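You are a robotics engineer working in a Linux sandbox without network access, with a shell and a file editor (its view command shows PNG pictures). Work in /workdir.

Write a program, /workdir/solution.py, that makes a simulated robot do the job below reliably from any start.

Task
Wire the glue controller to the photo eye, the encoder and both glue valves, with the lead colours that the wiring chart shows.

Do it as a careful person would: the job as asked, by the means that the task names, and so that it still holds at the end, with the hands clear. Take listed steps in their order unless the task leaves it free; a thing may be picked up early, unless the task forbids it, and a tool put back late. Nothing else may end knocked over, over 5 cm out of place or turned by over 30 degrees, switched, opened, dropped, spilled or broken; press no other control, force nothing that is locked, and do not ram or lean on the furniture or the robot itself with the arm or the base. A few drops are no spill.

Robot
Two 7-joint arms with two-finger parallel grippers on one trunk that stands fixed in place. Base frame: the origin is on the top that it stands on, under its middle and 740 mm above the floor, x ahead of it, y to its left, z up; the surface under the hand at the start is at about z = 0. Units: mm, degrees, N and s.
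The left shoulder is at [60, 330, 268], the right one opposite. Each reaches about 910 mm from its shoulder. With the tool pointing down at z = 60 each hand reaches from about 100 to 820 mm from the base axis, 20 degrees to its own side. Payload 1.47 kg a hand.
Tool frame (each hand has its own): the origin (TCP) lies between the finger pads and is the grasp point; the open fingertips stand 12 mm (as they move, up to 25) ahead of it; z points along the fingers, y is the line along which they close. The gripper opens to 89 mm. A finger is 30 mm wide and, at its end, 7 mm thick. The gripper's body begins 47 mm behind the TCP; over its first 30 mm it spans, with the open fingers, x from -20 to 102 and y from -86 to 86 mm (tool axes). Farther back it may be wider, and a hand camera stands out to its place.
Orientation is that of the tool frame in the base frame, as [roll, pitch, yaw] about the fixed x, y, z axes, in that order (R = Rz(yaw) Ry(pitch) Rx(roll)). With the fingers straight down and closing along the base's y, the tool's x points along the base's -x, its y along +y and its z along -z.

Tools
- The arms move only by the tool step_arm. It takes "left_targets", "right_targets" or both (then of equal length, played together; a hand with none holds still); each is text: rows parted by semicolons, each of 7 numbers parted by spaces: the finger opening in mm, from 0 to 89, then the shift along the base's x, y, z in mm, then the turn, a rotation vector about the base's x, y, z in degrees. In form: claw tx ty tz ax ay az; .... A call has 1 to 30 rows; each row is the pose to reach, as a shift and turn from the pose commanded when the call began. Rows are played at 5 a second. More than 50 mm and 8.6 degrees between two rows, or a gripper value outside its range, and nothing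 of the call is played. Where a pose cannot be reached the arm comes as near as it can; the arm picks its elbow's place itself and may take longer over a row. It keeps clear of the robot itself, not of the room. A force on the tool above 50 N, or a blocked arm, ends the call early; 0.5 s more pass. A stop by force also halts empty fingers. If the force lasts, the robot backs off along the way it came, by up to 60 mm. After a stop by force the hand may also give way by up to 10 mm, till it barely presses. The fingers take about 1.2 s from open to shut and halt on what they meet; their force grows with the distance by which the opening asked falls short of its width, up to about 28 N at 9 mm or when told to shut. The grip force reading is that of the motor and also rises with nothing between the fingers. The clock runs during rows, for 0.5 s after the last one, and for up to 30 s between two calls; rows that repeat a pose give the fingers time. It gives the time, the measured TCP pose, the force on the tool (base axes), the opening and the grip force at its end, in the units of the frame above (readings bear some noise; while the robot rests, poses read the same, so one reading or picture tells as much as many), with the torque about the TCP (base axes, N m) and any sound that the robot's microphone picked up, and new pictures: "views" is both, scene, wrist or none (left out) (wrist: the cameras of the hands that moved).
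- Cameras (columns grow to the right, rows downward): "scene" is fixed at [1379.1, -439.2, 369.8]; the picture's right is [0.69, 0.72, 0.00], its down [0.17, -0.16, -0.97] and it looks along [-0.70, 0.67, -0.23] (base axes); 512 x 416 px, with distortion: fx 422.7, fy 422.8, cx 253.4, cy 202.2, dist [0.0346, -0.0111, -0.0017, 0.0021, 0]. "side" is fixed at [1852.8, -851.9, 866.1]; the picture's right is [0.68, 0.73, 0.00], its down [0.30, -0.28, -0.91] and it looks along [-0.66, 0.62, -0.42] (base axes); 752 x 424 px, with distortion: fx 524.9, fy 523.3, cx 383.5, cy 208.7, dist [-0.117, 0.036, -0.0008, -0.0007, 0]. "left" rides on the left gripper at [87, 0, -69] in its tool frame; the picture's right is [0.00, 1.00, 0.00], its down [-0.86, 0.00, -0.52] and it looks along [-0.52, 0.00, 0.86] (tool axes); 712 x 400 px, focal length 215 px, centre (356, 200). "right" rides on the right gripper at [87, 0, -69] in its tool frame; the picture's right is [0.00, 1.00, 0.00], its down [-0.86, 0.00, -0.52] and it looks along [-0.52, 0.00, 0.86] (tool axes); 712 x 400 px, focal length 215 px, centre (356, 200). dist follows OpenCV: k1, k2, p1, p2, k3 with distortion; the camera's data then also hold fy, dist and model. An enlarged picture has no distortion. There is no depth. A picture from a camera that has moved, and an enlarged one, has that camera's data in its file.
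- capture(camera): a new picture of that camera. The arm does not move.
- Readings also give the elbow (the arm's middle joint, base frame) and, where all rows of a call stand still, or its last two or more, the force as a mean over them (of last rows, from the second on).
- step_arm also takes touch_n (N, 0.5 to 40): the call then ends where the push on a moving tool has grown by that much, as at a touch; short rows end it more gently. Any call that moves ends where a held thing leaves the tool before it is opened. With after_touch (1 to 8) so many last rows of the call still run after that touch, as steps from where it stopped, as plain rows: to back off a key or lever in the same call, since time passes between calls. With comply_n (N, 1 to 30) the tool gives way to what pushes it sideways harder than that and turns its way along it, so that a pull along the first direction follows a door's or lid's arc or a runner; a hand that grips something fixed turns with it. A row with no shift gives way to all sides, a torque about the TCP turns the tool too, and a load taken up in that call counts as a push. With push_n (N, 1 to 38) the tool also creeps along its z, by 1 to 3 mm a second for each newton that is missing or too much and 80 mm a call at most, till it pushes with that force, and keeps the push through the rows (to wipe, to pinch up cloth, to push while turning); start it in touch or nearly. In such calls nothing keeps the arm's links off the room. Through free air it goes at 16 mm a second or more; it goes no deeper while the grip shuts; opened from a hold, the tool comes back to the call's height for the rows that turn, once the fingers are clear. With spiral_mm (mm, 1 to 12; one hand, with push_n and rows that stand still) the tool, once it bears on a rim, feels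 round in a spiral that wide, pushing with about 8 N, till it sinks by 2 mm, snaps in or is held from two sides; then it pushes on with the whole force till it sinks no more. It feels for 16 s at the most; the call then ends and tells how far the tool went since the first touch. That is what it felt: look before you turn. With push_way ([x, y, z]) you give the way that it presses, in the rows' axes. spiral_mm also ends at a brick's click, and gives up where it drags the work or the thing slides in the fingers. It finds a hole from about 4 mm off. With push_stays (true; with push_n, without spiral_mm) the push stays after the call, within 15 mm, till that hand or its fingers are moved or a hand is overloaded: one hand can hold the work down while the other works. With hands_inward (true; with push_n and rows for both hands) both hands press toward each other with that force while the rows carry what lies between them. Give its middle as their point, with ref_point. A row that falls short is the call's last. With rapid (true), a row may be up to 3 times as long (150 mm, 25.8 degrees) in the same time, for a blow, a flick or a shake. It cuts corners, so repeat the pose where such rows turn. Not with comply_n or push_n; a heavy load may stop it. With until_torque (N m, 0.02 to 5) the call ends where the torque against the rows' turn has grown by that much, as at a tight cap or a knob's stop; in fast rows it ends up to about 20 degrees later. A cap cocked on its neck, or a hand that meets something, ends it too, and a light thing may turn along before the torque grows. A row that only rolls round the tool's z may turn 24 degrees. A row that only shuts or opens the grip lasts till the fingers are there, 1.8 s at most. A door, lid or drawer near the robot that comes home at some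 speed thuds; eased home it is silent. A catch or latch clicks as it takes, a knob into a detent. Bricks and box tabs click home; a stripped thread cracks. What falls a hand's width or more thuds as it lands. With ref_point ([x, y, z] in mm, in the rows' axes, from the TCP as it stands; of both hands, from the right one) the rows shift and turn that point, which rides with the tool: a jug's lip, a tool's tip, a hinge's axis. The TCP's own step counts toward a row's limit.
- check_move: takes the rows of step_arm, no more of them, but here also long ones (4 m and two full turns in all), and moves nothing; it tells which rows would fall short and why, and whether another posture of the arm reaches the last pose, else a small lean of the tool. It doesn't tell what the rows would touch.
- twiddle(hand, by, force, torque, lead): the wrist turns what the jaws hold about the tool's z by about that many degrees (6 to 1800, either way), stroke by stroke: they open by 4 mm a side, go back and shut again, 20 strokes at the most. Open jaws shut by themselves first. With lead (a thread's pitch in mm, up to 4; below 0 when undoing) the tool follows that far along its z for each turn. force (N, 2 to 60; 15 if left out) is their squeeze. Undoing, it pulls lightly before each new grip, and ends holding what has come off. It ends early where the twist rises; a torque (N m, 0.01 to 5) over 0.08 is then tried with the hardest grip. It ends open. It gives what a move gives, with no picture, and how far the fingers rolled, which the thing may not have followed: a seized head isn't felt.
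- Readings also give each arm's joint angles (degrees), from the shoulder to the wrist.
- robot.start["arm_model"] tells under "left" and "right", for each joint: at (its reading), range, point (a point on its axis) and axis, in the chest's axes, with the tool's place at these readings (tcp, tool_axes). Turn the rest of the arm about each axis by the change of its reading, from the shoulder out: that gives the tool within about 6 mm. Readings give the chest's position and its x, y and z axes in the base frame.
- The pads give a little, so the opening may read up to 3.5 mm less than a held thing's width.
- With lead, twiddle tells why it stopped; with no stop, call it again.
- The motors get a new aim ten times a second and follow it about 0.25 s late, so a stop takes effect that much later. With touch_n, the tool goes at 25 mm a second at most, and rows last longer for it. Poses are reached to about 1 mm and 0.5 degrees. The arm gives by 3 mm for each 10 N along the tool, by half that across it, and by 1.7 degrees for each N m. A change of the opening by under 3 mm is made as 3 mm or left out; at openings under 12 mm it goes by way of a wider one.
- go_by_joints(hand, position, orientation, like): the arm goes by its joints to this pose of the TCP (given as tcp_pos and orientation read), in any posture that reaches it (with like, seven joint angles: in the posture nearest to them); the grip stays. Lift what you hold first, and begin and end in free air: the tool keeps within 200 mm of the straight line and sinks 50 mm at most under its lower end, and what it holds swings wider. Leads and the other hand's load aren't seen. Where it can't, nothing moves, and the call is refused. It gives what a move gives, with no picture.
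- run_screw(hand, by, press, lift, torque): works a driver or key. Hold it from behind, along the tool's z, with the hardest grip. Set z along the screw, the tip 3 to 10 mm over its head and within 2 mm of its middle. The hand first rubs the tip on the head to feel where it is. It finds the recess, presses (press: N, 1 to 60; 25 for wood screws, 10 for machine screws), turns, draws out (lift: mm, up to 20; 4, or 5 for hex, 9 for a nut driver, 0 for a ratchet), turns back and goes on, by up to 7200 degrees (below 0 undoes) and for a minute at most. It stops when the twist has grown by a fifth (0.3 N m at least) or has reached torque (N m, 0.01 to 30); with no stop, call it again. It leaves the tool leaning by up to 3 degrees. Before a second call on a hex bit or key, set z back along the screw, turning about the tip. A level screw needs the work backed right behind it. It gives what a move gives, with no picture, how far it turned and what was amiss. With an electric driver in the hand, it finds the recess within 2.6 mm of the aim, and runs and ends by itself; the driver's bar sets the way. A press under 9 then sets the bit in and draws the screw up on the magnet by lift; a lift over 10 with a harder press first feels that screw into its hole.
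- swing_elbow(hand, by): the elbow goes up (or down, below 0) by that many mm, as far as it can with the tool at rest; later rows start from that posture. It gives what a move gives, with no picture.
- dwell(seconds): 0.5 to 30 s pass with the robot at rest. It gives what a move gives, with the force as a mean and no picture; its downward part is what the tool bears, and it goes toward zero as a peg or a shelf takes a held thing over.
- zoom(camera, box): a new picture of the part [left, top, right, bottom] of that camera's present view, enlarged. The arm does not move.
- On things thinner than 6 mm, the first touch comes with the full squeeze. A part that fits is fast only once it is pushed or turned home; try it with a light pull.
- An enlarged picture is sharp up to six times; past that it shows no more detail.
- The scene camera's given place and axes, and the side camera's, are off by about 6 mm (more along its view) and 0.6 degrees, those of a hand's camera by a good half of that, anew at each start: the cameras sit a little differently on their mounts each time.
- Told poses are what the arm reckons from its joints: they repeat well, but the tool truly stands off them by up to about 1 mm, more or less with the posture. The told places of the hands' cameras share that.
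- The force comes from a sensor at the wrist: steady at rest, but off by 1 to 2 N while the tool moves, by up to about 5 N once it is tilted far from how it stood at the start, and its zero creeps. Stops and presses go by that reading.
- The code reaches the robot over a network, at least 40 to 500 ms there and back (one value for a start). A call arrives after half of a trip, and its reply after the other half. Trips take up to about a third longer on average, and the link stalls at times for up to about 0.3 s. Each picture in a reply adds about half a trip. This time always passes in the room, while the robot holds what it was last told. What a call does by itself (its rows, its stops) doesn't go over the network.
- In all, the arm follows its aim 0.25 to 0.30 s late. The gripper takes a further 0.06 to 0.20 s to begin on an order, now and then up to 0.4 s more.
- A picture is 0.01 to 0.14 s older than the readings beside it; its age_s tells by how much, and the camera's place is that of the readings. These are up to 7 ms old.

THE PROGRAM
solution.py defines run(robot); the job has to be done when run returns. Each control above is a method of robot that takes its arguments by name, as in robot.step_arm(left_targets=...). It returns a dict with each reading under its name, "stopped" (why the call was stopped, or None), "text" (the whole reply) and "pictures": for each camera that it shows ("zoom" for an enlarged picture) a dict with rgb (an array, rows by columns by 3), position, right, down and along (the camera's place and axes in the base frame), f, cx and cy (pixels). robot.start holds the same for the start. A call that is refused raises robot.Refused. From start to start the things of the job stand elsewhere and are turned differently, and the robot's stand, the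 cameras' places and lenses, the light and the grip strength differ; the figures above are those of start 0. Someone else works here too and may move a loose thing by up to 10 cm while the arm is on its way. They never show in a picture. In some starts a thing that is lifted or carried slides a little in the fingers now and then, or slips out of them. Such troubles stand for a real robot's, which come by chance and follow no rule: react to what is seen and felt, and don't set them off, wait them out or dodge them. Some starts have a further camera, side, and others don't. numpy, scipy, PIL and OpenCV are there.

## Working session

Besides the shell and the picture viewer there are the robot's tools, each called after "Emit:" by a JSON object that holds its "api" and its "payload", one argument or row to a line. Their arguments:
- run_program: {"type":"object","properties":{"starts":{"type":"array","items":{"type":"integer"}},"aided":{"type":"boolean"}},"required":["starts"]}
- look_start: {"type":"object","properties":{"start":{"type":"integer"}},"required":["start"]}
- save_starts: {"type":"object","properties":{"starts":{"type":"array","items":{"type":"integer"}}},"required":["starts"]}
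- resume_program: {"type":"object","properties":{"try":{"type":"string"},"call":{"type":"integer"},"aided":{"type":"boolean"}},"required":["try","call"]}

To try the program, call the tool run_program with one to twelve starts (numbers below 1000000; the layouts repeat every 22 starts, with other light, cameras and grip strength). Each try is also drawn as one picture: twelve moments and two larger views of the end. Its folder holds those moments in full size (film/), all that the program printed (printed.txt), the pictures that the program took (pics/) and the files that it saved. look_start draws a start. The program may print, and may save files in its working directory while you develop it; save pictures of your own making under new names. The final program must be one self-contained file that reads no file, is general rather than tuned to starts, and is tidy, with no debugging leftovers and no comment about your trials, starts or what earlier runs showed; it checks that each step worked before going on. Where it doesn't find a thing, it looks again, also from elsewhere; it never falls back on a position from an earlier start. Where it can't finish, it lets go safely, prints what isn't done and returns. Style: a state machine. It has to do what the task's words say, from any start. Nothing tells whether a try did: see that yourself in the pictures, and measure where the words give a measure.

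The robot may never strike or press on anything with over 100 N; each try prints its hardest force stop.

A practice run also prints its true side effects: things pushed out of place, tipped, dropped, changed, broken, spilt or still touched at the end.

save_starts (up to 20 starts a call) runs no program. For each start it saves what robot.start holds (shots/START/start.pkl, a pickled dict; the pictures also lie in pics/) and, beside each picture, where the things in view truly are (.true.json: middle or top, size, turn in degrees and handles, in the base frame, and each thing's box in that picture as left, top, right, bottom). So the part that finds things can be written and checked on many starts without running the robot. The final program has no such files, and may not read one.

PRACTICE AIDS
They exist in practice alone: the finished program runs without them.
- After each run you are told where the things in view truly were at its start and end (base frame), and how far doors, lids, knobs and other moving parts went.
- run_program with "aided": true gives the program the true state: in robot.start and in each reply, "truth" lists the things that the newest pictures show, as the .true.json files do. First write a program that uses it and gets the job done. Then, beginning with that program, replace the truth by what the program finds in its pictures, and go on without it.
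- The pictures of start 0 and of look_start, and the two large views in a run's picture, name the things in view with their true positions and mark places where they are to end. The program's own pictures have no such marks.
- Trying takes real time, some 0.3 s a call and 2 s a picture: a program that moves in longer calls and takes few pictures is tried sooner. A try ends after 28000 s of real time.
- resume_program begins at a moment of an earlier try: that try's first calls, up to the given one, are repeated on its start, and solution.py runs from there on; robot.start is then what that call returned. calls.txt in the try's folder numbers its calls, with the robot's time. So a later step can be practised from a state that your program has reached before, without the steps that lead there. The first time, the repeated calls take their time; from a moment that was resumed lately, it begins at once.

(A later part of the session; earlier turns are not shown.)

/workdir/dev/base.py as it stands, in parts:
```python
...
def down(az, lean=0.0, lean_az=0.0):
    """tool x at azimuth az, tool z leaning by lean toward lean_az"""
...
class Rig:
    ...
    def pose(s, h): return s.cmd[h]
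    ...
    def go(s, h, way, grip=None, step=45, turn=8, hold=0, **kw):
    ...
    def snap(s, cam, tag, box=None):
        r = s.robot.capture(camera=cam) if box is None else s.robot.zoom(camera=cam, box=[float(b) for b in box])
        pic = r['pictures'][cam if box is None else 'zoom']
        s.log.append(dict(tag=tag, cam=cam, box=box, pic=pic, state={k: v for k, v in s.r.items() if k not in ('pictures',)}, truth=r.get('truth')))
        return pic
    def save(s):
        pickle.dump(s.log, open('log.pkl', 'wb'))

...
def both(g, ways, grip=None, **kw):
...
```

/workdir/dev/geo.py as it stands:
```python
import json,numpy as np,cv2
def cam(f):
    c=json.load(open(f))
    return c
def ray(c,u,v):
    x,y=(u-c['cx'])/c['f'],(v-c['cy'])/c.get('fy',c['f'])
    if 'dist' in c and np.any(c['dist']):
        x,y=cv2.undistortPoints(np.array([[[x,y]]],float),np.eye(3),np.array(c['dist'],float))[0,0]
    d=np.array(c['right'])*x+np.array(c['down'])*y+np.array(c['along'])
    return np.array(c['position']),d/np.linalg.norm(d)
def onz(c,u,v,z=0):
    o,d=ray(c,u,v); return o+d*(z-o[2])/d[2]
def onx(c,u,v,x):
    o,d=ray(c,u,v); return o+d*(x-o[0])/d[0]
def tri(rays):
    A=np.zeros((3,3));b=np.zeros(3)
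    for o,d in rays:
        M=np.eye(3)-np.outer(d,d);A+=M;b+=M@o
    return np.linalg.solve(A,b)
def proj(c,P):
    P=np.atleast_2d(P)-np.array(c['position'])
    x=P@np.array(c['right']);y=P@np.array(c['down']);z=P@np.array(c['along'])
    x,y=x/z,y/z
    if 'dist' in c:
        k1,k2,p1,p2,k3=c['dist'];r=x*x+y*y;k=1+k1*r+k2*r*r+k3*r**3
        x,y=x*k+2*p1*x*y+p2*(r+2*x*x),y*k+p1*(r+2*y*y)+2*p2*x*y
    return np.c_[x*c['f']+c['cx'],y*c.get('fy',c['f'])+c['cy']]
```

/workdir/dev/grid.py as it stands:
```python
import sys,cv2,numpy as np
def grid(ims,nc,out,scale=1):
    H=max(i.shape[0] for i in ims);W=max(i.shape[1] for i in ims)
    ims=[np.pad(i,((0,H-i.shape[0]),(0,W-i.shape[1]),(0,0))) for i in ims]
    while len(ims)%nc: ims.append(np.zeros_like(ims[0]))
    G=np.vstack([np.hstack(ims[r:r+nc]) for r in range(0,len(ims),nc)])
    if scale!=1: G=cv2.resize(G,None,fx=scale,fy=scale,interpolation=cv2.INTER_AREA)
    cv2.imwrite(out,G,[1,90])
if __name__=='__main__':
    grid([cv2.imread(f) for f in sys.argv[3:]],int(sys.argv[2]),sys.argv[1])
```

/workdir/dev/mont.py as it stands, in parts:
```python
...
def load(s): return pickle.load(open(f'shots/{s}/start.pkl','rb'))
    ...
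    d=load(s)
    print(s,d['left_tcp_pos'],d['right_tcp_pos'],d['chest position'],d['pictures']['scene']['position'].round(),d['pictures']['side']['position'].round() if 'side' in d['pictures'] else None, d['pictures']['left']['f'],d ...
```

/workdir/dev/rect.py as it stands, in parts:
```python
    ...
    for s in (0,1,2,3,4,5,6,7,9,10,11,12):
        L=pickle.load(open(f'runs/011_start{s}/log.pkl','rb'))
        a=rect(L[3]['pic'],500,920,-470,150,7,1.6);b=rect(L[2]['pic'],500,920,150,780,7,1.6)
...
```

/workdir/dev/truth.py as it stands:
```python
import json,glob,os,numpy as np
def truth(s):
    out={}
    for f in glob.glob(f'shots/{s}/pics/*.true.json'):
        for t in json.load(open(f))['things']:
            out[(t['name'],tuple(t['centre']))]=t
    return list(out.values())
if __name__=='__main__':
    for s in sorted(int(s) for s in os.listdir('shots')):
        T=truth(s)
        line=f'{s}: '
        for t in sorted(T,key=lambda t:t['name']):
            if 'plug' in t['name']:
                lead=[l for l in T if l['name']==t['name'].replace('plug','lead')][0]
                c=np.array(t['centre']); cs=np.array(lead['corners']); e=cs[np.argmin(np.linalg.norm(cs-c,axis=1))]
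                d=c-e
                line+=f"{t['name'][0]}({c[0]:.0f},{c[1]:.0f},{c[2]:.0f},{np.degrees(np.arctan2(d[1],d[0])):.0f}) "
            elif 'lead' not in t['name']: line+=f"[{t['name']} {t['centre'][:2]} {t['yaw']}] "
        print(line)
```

View /workdir/view/a.jpg

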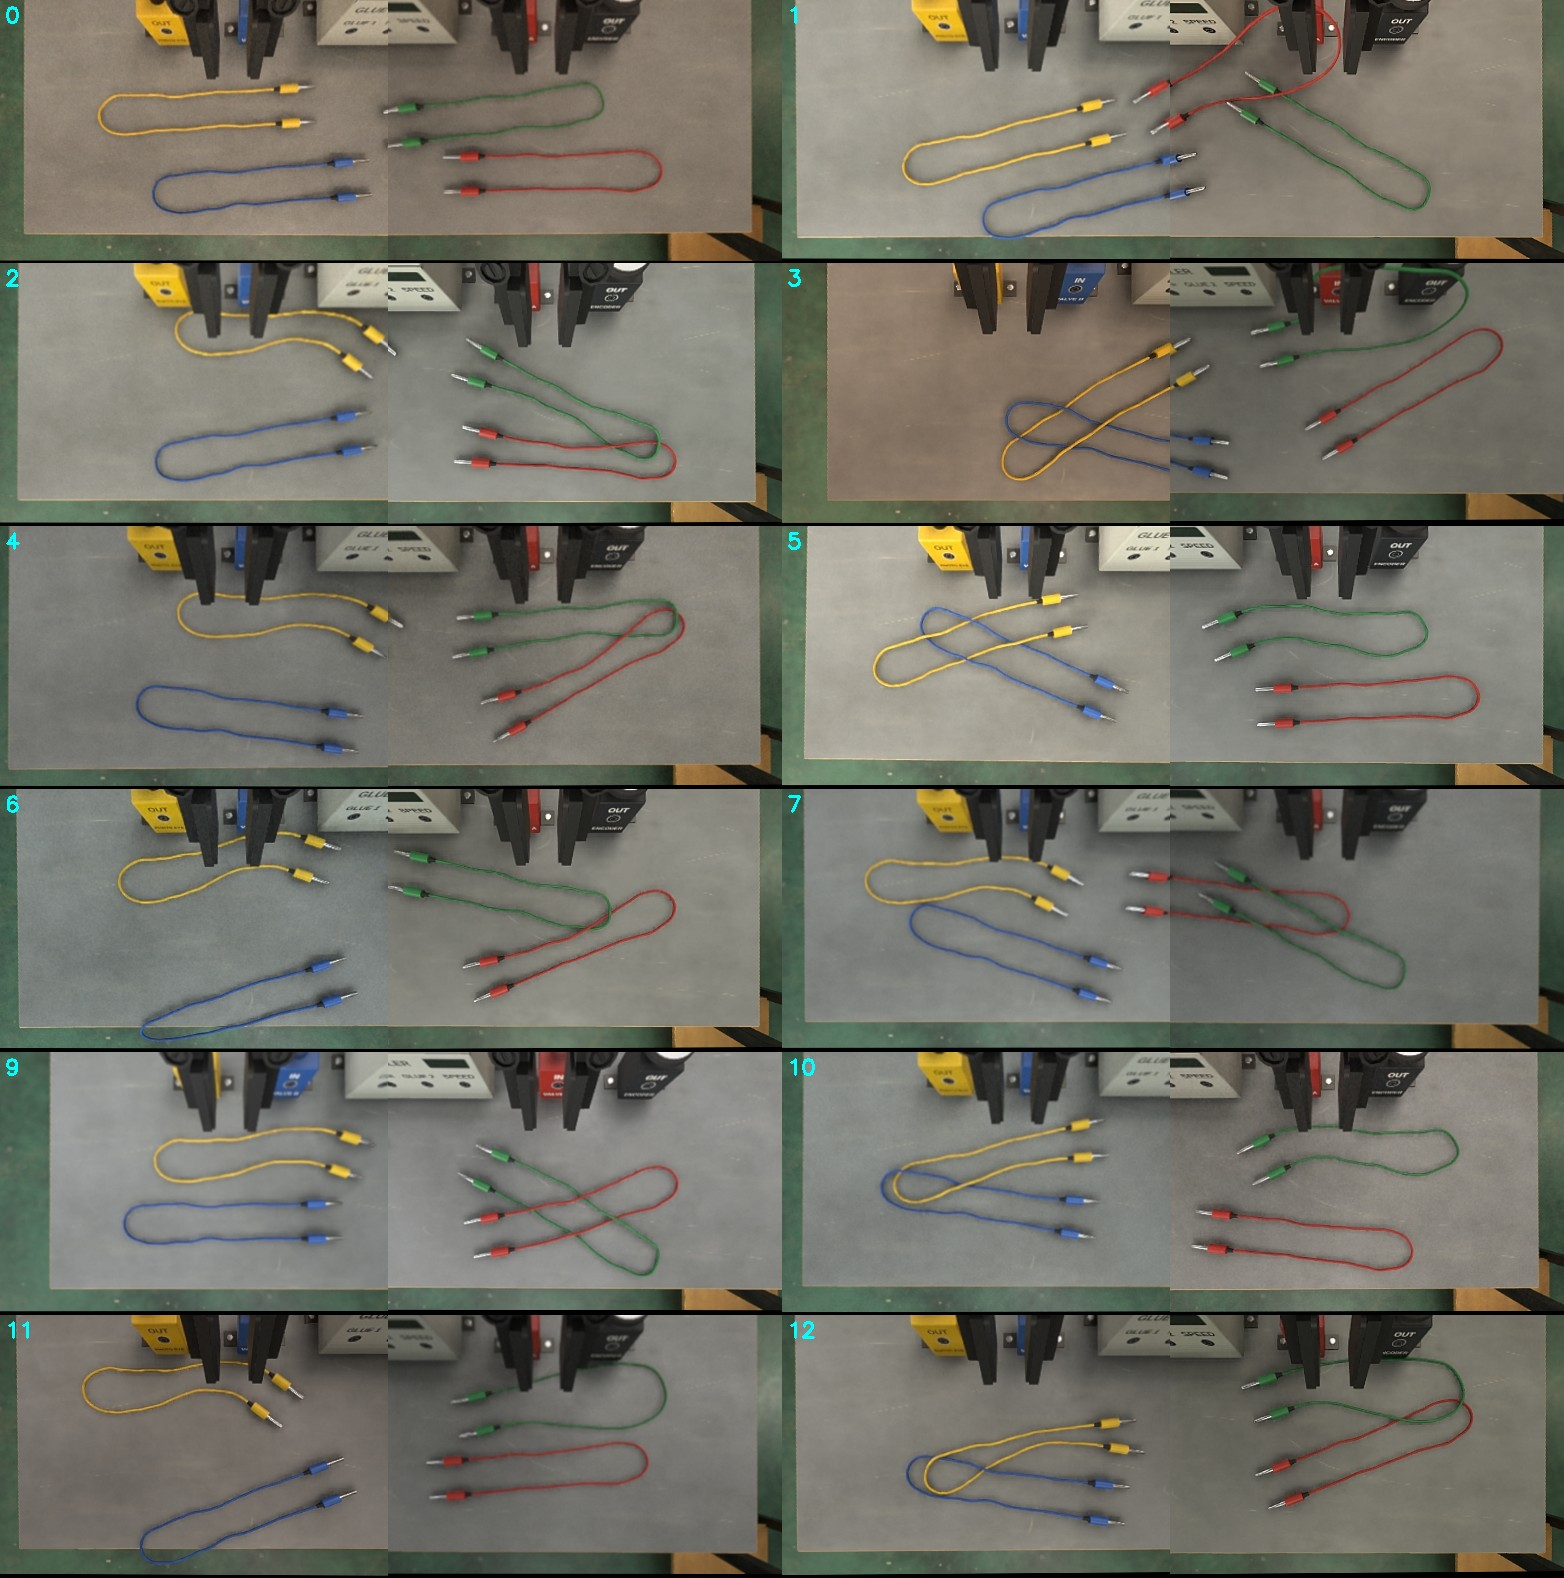

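```bash
cd /workdir; cp solution.py dev/survey_sol.py; cat dev/base.py > solution.py; cat >> solution.py <<'E'

def run(robot):
    g = Rig(robot)
    H = ('left', 'right')
    up = {h: (np.r_[g.pose(h)[0][:2], max(380, g.pose(h)[0][2])], g.pose(h)[1]) for h in H}
    both(g, {'left': [up['left'], ((400, 290, 450), down(180, 20, 180))], 'right': [up['right'], ((400, -130, 450), down(180, 20, 180))]})
    for h, y, like in (('left', 430, [-12, 0, 0, 90, 0, 90, -12]), ('right', -170, [20, 0, 0, 90, 0, 90, 20])):
        g.r = robot.go_by_joints(hand=h, position=[500, y, 420], orientation=[180, 0, 0], like=like)
        g.cmd[h] = (np.array([500., y, 420]), down(0))
    c = robot.start['pictures']['scene']
    P = np.array([660., -200, 200])
    d = P+[0, 0, 90]-np.array(c['position'])
    u = d@c['right']/(d@c['along'])*c['f']+c['cx']; v = d@c['down']/(d@c['along'])*c['f']+c['cy']
    az = np.degrees(np.arctan2(-d[1], -d[0]))
    for a, w in ((az, 14), (az, 30), (az, 89), (az+90, 30)):
        g.go('right', [(P, down(a))], grip=w, hold=6)
        g.snap('scene', f'g{w}', [u-90, v-73, u+90, v+73])
    for w in (14, 24, 30, 40):
        g.go('right', [((730, -200, 130), down(0))], grip=w, hold=4)
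        g.snap('right', f'f{w}', [276, 190, 436, 280])
    g.save()
E
```

```text
(no output)
```

Emit:
{"api": "run_program", "payload": {
  "starts": [0],
  "aided": true
}}

```text
start 0: the program crashed; ended at 15 s after 5 calls; force stops 0; side effects: none; picture: runs/012_start0/film.png
truly, at the start (base frame, mm): yellow lead middle [675.0, -183.0, 3.0]; yellow plug middle [637.0, 0.0, 7.0], turned -145.0 degrees; yellow plug middle [694.0, 3.0, 7.0], turned 1.0 degrees; green lead middle [677.0, 362.0, 3.0]; green plug middle [672.0, 175.0, 7.0], turned -36.0 degrees; green plug middle [728.0, 182.0, 7.0], turned -168.0 degrees; red lead middle [777.0, 458.0, 3.0]; red plug middle [750.0, 273.0, 7.0], turned -177.0 degrees; red plug middle [806.0, 274.0, 7.0], turned -175.0 degrees; blue lead middle [802.0, -94.0, 3.0]; blue plug middle [757.0, 86.0, 7.0], turned 3.0 degrees; blue plug middle [813.0, 92.0, 7.0], turned -47.0 degrees; wiring chart middle [322.0, 21.0, 133.0], turned 101.0 degrees
truly, at the end (base frame, mm): yellow lead middle [675.0, -183.0, 3.0]; yellow plug middle [637.0, 0.0, 7.0], turned -145.0 degrees; yellow plug middle [694.0, 3.0, 7.0], turned 1.0 degrees; green lead middle [677.0, 362.0, 3.0]; green plug middle [672.0, 175.0, 7.0], turned -36.0 degrees; green plug middle [728.0, 182.0, 7.0], turned -168.0 degrees; red lead middle [777.0, 458.0, 3.0]; red plug middle [750.0, 273.0, 7.0], turned -177.0 degrees; red plug middle [806.0, 274.0, 7.0], turned -175.0 degrees; blue lead middle [802.0, -94.0, 3.0]; blue plug middle [757.0, 86.0, 7.0], turned 3.0 degrees; blue plug middle [813.0, 92.0, 7.0], turned -47.0 degrees; wiring chart middle [322.0, 21.0, 133.0], turned 101.0 degrees
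2.5 [array([-0.4,  1. ,  0. ]), array([-0.2,  0.3, -0.3])] [88.1, -15.1, -68.7, 82.1, -7.7, 121.9, -160.6] [28.7, 5.3, -4.6, 72.1, 9.7, 120.6, -152.3]
right at [ 659.9 -200.2  200.4] err [-0.1 -0.2  0.4] elbow [241.9, -272.0, 495.8] q [20.7, 30.0, -11.3, 81.2, 5.8, 69.4, 26.9] F [0.0, -0.1, -0.1] w 14.3
Traceback (most recent call last):
  File "solution.py", line 94, in run
    g.snap('scene', f'g{w}', [u-90, v-73, u+90, v+73])
    ~~~~~~^^^^^^^^^^^^^^^^^^^^^^^^^^^^^^^^^^^^^^^^^^^^
  File "solution.py", line 50, in snap
    r = s.robot.capture(camera=cam) if box is None else s.robot.zoom(camera=cam, box=[float(b) for b in box])
                                                        ~~~~~~~~~~~~^^^^^^^^^^^^^^^^^^^^^^^^^^^^^^^^^^^^^^^^^
Refused: -36.623339333548046 is not a number from 0 to 512
```

```bash
cd /workdir; python3 - <<'E'
s=open('solution.py').read()
s=s.replace("P = np.array([660., -200, 200])","g.go('right', [((450, -400, 400), down(0))]); P = np.array([690., 230, 190])")
s=s.replace("g.go('right', [(P, down(a))]","g.go('left', [(P, down(a))]")
s=s.replace("[u-90, v-73, u+90, v+73]","[u-80, max(0,v-65), u+80, v+65]")
open('solution.py','w').write(s)
E
```

```text
(no output)
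```

Emit:
{"api": "run_program", "payload": {
  "starts": [0],
  "aided": true
}}

```text
start 0: the program ran to its end; ended at 39 s after 20 calls; force stops 0; side effects: none; picture: runs/013_start0/film.png
truly, at the start (base frame, mm): yellow lead middle [675.0, -183.0, 3.0]; yellow plug middle [637.0, 0.0, 7.0], turned -145.0 degrees; yellow plug middle [694.0, 3.0, 7.0], turned 1.0 degrees; green lead middle [677.0, 362.0, 3.0]; green plug middle [672.0, 175.0, 7.0], turned -36.0 degrees; green plug middle [728.0, 182.0, 7.0], turned -168.0 degrees; red lead middle [777.0, 458.0, 3.0]; red plug middle [750.0, 273.0, 7.0], turned -177.0 degrees; red plug middle [806.0, 274.0, 7.0], turned -175.0 degrees; blue lead middle [802.0, -94.0, 3.0]; blue plug middle [757.0, 86.0, 7.0], turned 3.0 degrees; blue plug middle [813.0, 92.0, 7.0], turned -47.0 degrees; wiring chart middle [322.0, 21.0, 133.0], turned 101.0 degrees
truly, at the end (base frame, mm): yellow lead middle [675.0, -183.0, 3.0]; yellow plug middle [637.0, 0.0, 7.0], turned -145.0 degrees; yellow plug middle [694.0, 3.0, 7.0], turned 1.0 degrees; green lead middle [677.0, 362.0, 3.0]; green plug middle [672.0, 175.0, 7.0], turned -36.0 degrees; green plug middle [728.0, 182.0, 7.0], turned -168.0 degrees; red lead middle [777.0, 458.0, 3.0]; red plug middle [750.0, 273.0, 7.0], turned -177.0 degrees; red plug middle [806.0, 274.0, 7.0], turned -175.0 degrees; blue lead middle [802.0, -94.0, 3.0]; blue plug middle [757.0, 86.0, 7.0], turned 3.0 degrees; blue plug middle [813.0, 92.0, 7.0], turned -47.0 degrees; wiring chart middle [322.0, 21.0, 133.0], turned 101.0 degrees
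2.5 [array([-0.4,  1. ,  0. ]), array([-0.2,  0.3, -0.3])] [88.1, -15.1, -68.7, 82.1, -7.7, 121.9, -160.6] [28.7, 5.3, -4.6, 72.1, 9.7, 120.6, -152.3]
right at [ 449.3 -400.4  399.9] err [-0.7 -0.4 -0.1] elbow [35.0, -357.1, 563.0] q [15.8, -15.5, -21.4, 103.3, -5.5, 91.3, -5.1] F [0.3, 0.3, 0.1] w 88.8
left at [689.6 229.4 189.9] err [-0.4 -0.6 -0.1] elbow [271.0, 302.0, 476.2] q [6.7, 35.4, 3.6, 73.9, -2.3, 70.7, -33.8] F [0.0, 0.0, 0.2] w 14.3
left at [689.6 229.4 189.9] err [-0.4 -0.6 -0.1] elbow [271.0, 302.0, 476.2] q [6.7, 35.4, 3.6, 73.9, -2.3, 70.7, -33.8] F [0.0, 0.1, 0.1] w 29.7
left at [689.6 229.4 189.9] err [-0.4 -0.6 -0.1] elbow [271.0, 302.0, 476.2] q [6.7, 35.4, 3.6, 73.9, -2.3, 70.7, -33.8] F [0.2, 0.0, 0.1] w 88.8
left at [689.5 229.8 190.1] err [-0.5 -0.2  0.1] elbow [268.0, 277.8, 474.0] q [16.6, 36.1, -11.2, 73.2, 7.0, 71.5, 51.0] F [0.1, -0.1, -0.1] w 30.0
right at [ 729.5 -199.9  129.7] err [-0.5  0.1 -0.3] elbow [309.1, -259.9, 413.8] q [18.5, 50.6, -13.8, 59.2, 11.2, 71.5, 6.1] F [0.1, 0.1, 0.1] w 14.0
right at [ 729.5 -199.9  129.8] err [-0.5  0.1 -0.2] elbow [309.1, -259.9, 414.9] q [18.5, 50.6, -13.8, 59.2, 11.2, 71.5, 6.1] F [0.2, 0.0, 0.2] w 24.0
right at [ 729.5 -200.   129.8] err [-0.5  0.  -0.2] elbow [309.1, -259.9, 414.9] q [18.5, 50.6, -13.8, 59.2, 11.2, 71.5, 6.1] F [0.1, -0.1, 0.0] w 30.0
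right at [ 729.5 -200.   129.7] err [-0.5  0.  -0.3] elbow [309.1, -259.9, 414.9] q [18.5, 50.6, -13.8, 59.2, 11.2, 71.5, 6.1] F [0.2, 0.0, 0.1] w 40.0
```

```bash
cd /workdir; python3 - <<'E'
import sys,pickle,cv2,numpy as np,glob
sys.path.insert(0,'dev')
from grid import grid
from geo import proj
from scipy.spatial.transform import Rotation as Rot
L=pickle.load(open(sorted(glob.glob('runs/*_start0'))[-1]+'/log.pkl','rb'))
ims=[]
for i,l in enumerate(L):
    pic=l['pic']
    if i<4:
        s=l['state'];p=np.array(s['left_tcp_pos']);R=Rot.from_euler('xyz',s['left_orientation'],degrees=True).as_matrix()
        A,B=np.meshgrid(np.arange(-140,140,.4),np.arange(-230,40,.4))
        P=p+(A[...,None]*R[:,1 if i<3 else 0])+B[...,None]*R[:,2]
        uv=proj({k:v for k,v in pic.items() if k!='dist'},P.reshape(-1,3)).reshape(*A.shape,2).astype('f4')
        im=cv2.remap(pic['rgb'],uv[...,0],uv[...,1],cv2.INTER_CUBIC)[:,:,::-1].copy()
        for a in range(-140,141,20):
            x=int((a+140)/.4);cv2.line(im,(x,0),(x,700),(0,255,0),1) if a%40==0 else None;cv2.putText(im,str(a),(x,12),0,.4,(0,0,255),1)
        for b in range(-200,41,40):
            y=int((b+230)/.4);cv2.line(im,(0,y),(700,y),(0,255,0),1);cv2.putText(im,str(b),(0,y),0,.4,(0,0,255),1)
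        ims.append(im)
grid(ims,2,'view/a.jpg')
grid([l['pic']['rgb'][:,:,::-1] for l in L[4:]],2,'view/b.jpg',.7)
E
```

```text
(no output)
```

View /workdir/view/a.jpg

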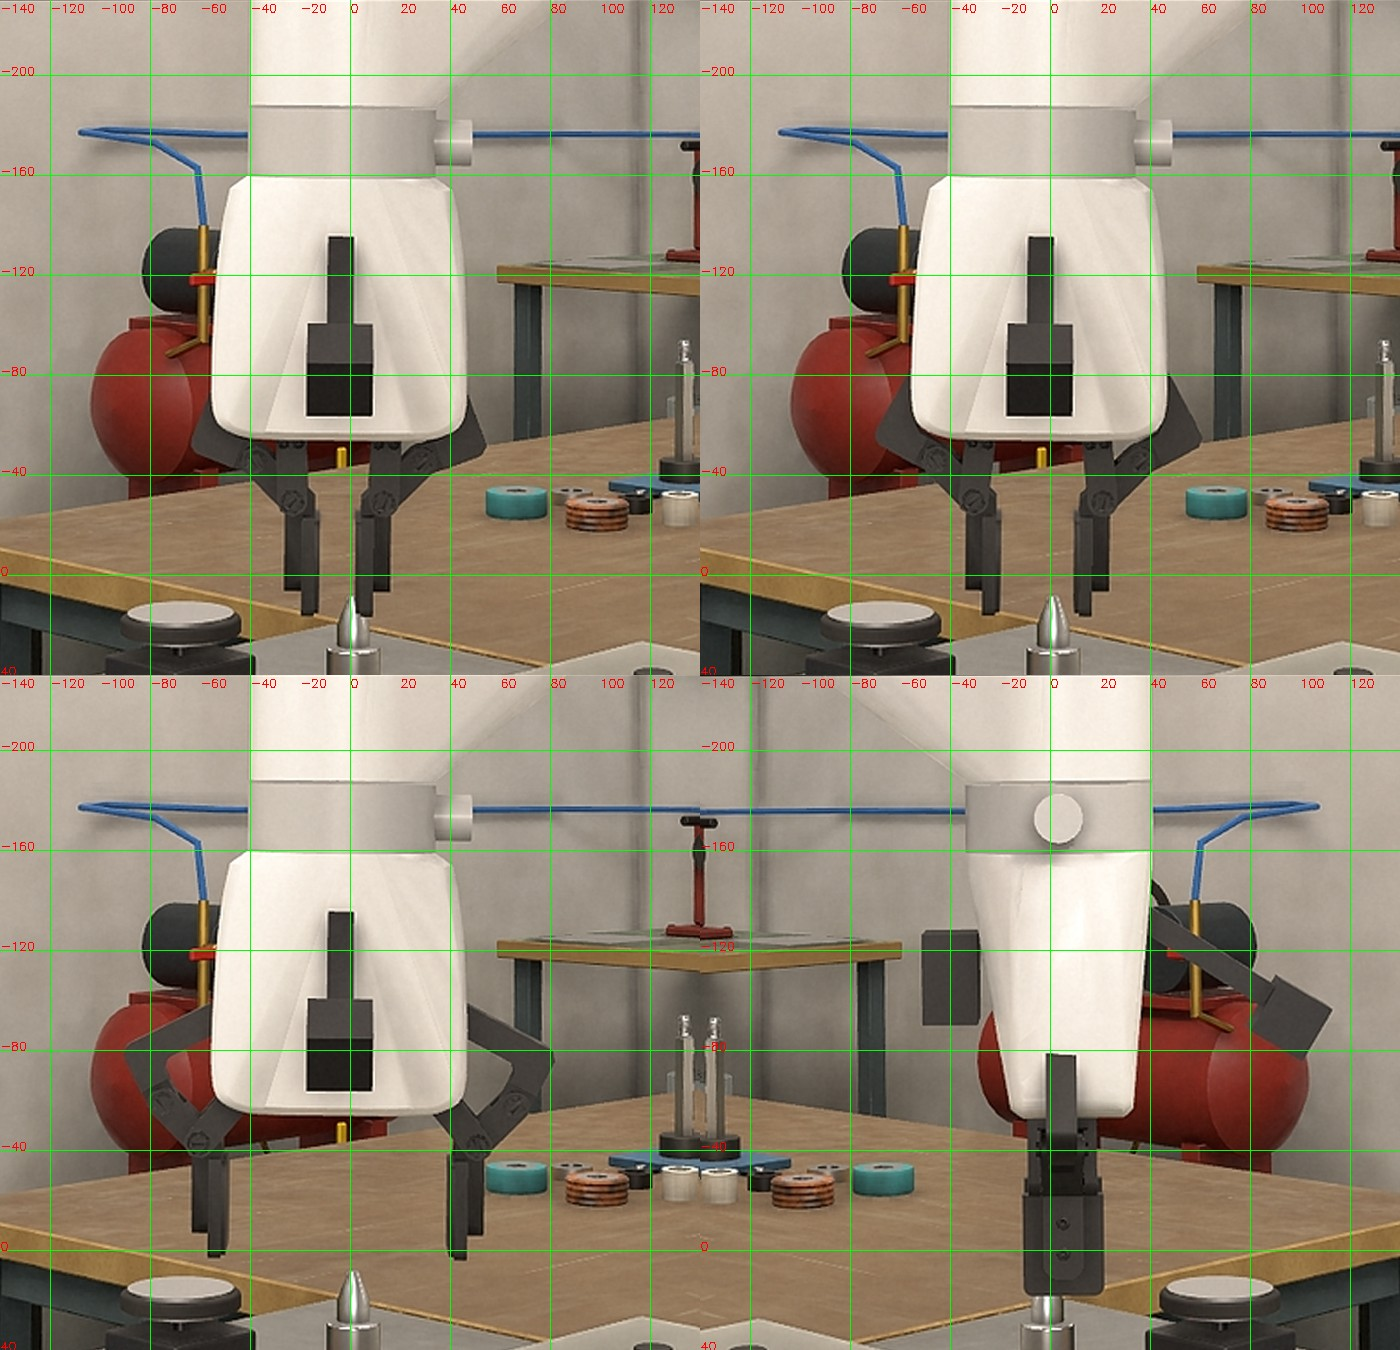

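View /workdir/view/b.jpg

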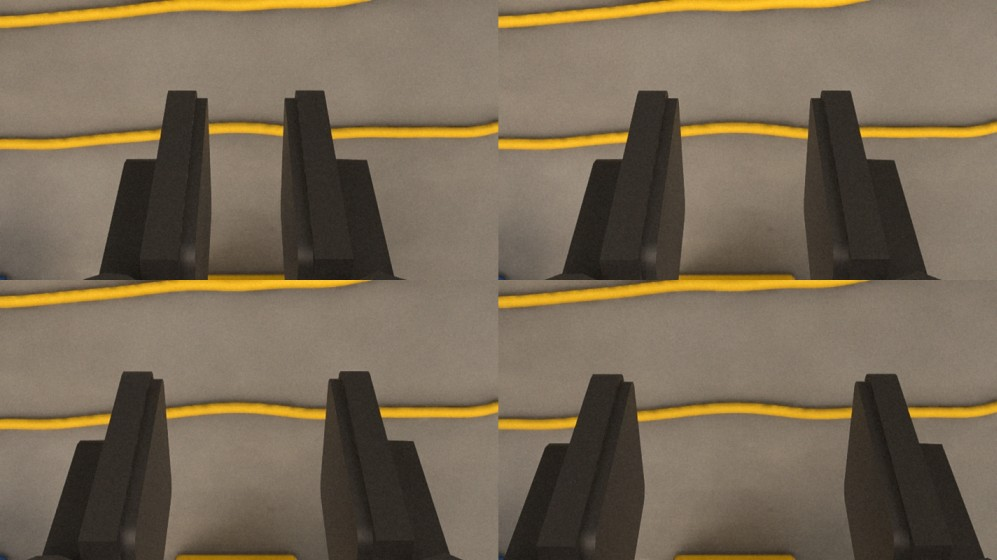

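```bash
cd /workdir; python3 - <<'E'
import sys,pickle,cv2,numpy as np
sys.path.insert(0,'dev')
from grid import grid
ims=[]
for s in (4,9,7):
    L=pickle.load(open(f'runs/011_start{s}/log.pkl','rb'))
    ims+=[L[i]['pic']['rgb'][:,:,::-1] for i in (0,1)]
grid(ims,2,'view/a.jpg')
# side elevation of the row, from the scene camera of start 0 and the hand views
L=pickle.load(open('runs/011_start0/log.pkl','rb'))
from geo import proj
ims=[]
for i,(y0,y1) in ((4,(280,580)),(5,(-290,10))):
  for X in (565,535):
    pic=L[i]['pic']
    Y,Z=np.meshgrid(np.arange(y0,y1,.5),np.arange(160,-10,-.5))
    uv=proj(pic,np.stack([np.full_like(Y,X),Y,Z],-1).reshape(-1,3)).reshape(*Y.shape,2).astype('f4')
    im=cv2.remap(pic['rgb'],uv[...,0],uv[...,1],cv2.INTER_CUBIC)[:,:,::-1].copy()
    for z in range(0,160,20):
        r=int((160-z)*2);cv2.line(im,(0,r),(600,r),(0,255,0),1);cv2.putText(im,str(z),(0,r),0,.4,(0,0,255),1)
    ims.append(im)
grid(ims,2,'view/b.jpg')
E
```

```text
(no output)
```

View /workdir/view/a.jpg

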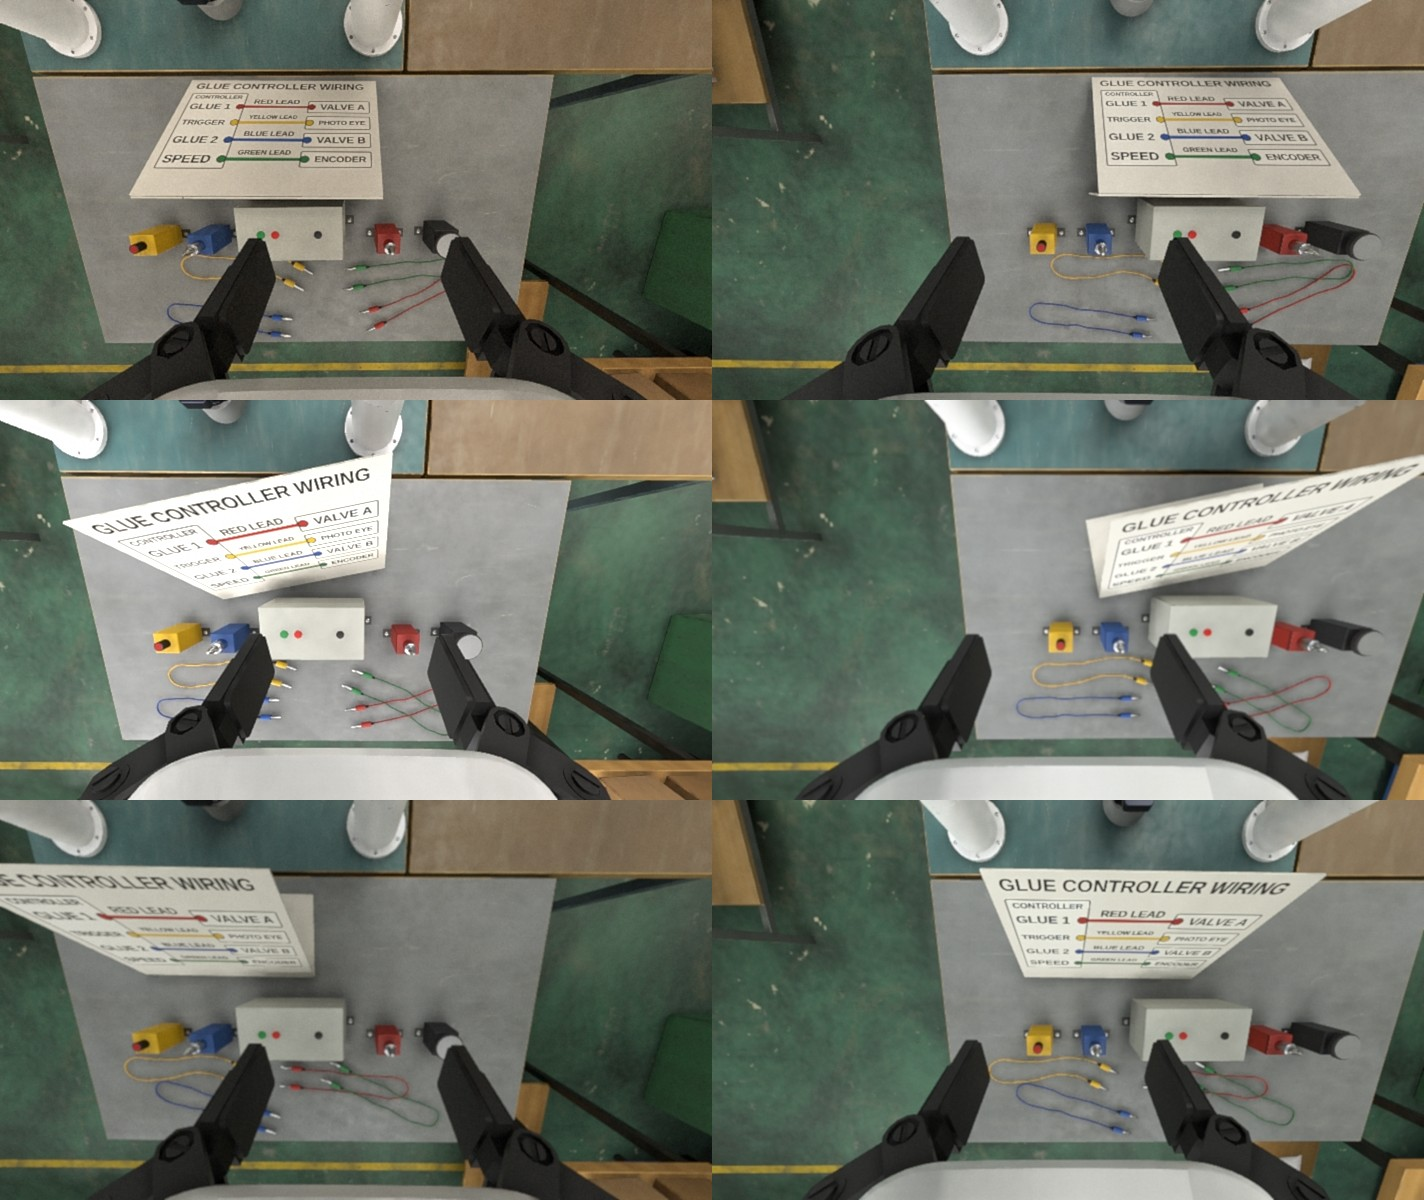

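View /workdir/view/b.jpg

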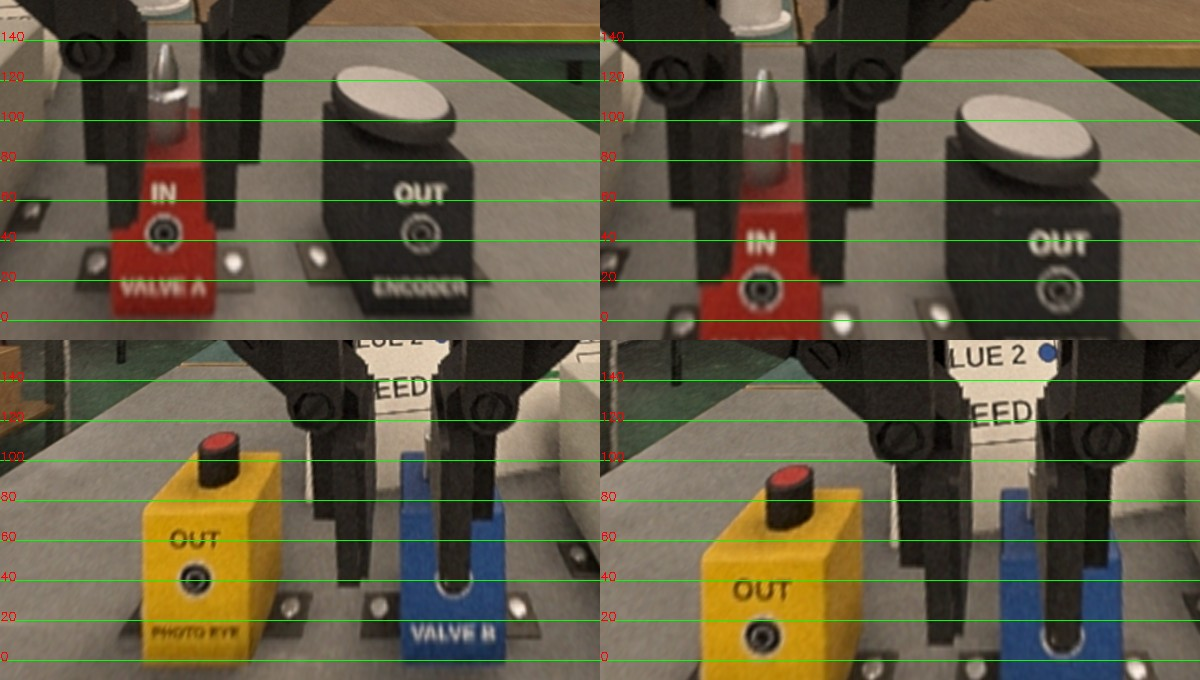

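```bash
cd /workdir; cat > dev/chartm.py <<'E'
import sys,pickle,cv2,numpy as np
sys.path.insert(0,'dev')
from geo import *
from truth import truth
def bars(pic,name):
    hsv=cv2.cvtColor(pic['rgb'],cv2.COLOR_RGB2HSV_FULL).astype(float);h=hsv[...,0]*360/256;s=hsv[...,1]/255
    c={'red':0,'yellow':45,'blue':220,'green':130}[name]
    m=((abs((h-c+180)%360-180)<(15 if name in('red','yellow') else 35))&(s>(.42 if name in('red','yellow') else .25))).astype('u1');m[200:]=0
    n,lab,st,_=cv2.connectedComponentsWithStats(m)
    best=None
    for i in range(1,n):
        if 50<st[i,2]<140 and st[i,3]<40 and st[i,4]<900:
            ring=cv2.dilate((lab==i).astype('u1'),np.ones((7,7)))>0
            b=np.median(hsv[...,2][ring&(lab!=i)])
            if best is None or b>best[0]: best=(b,i)
    if best is None: return None
    v,u=np.nonzero(lab==best[1]);k=np.polyfit(u,v,1)
    return [(x,np.polyval(k,x)) for x in (u.min(),u.max())]
for s in (0,1,3,4,6,11,12):
    L=pickle.load(open(f'runs/011_start{s}/log.pkl','rb'))
    ch=[t for t in truth(s) if 'chart' in t['name']][0]
    a=np.radians(ch['yaw']);w=np.array([np.cos(a),np.sin(a),0]);f=np.array([w[1],-w[0],0]);c=np.array([*ch['centre'][:2],0])
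    out=[]
    for n in ('red','yellow','blue','green'):
        A,B=bars(L[0]['pic'],n),bars(L[1]['pic'],n)
        if A and B:
            for k in (0,1):
                P=tri([ray(L[0]['pic'],*A[k]),ray(L[1]['pic'],*B[k])])-c
                out.append(f'{n[0]}({P@w:.0f},{P@f:.0f},{P[2]:.0f})')
    print(s,ch['centre'],ch['size'],ch.get('tilt'),*out)
L=pickle.load(open('runs/011_start4/log.pkl','rb'))
for a,b in (((192,80),(380,78)),((377,81),(564,78)),((131,196),(385,195)),((383,198),(648,195))):
    print(tri([ray(L[0]['pic'],*a),ray(L[1]['pic'],*b)]).round())
L=pickle.load(open('runs/011_start7/log.pkl','rb'))
for a,b in (((271,69),(613,74)),((313,176),(508,178)),((121,175),(313,177))):
    print(tri([ray(L[0]['pic'],*a),ray(L[1]['pic'],*b)]).round())
E
python3 dev/chartm.py
```

```text
0 [322.0, 21.0, 133.0] [420.0, 193.0, 265.0] 0 y(81,3,342) y(165,9,334)
1 [288.0, 101.0, 133.0] [420.0, 193.0, 265.0] 0 r(-88,-10,197) r(77,-10,198) y(-87,12,159) y(77,12,156)
3 [312.0, -5.0, 133.0] [420.0, 193.0, 265.0] 0 r(-85,-9,190) r(81,-10,193) y(-86,14,150) y(82,13,156)
4 [295.0, 126.0, 76.0] [420.0, 193.0, 265.0] 99 y(-82,-22,101) y(79,-23,105) b(-81,13,125) b(80,12,131) g(-81,48,154) g(80,47,160)
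6 [311.0, -11.0, 133.0] [420.0, 193.0, 265.0] 0 r(-89,-15,192) r(77,-14,192) y(-90,8,154) y(77,9,151)
11 [285.0, -12.0, 133.0] [420.0, 193.0, 265.0] 0 r(-91,-11,189) r(76,-11,191)
12 [297.0, 81.0, 133.0] [420.0, 193.0, 265.0] 0 r(-88,-10,201) r(75,-10,200) y(-88,13,164) y(75,13,161)
[170. -76.  19.]
[171. 339.  15.]
[404. -82. 192.]
[404. 333. 208.]
[239. 188. 257.]
[384. 199.  83.]
[ 383. -222.   71.]
```

```bash
cd /workdir; cat > dev/charto.py <<'E'
import sys,pickle,cv2,numpy as np
sys.path.insert(0,'dev')
from geo import *
from grid import grid
from truth import truth
ims=[]
for s,i in ((0,0),(0,5),(7,1),(12,4)):
    L=pickle.load(open(f'runs/011_start{s}/log.pkl','rb'))
    ch=[t for t in truth(s) if 'chart' in t['name']][0]
    a=np.radians(ch['yaw']);w=np.array([np.cos(a),np.sin(a),0]);f=np.array([w[1],-w[0],0]);c=np.array([*ch['centre'][:2],0])
    pic=L[i]['pic'];im=cv2.resize(pic['rgb'][:,:,::-1],None,fx=2,fy=2,interpolation=cv2.INTER_CUBIC)
    P=lambda b,d: c+b*w+(-58+d*.5)*f+np.array([0,0,270-d*.866])
    uv=proj(pic,np.array([P(-210,0),P(210,0),P(210,297),P(-210,297)]))*2+.5
    cv2.polylines(im,[uv.astype(int)],True,(255,0,255),1)
    for d in (89,133.5,178,222.5):
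        for b in (-81,72):
            u=proj(pic,P(b,d))[0]*2+.5;cv2.circle(im,tuple(u.astype(int)),3,(255,255,0),1)
    ims.append(im[:450,:800] if i==0 else im[:450,500:1300] if i==1 else im[350:,300:1100] if i==5 else im[350:,624:])
grid(ims,2,'view/a.jpg')
E
python3 dev/charto.py
```

```text
(no output)
```

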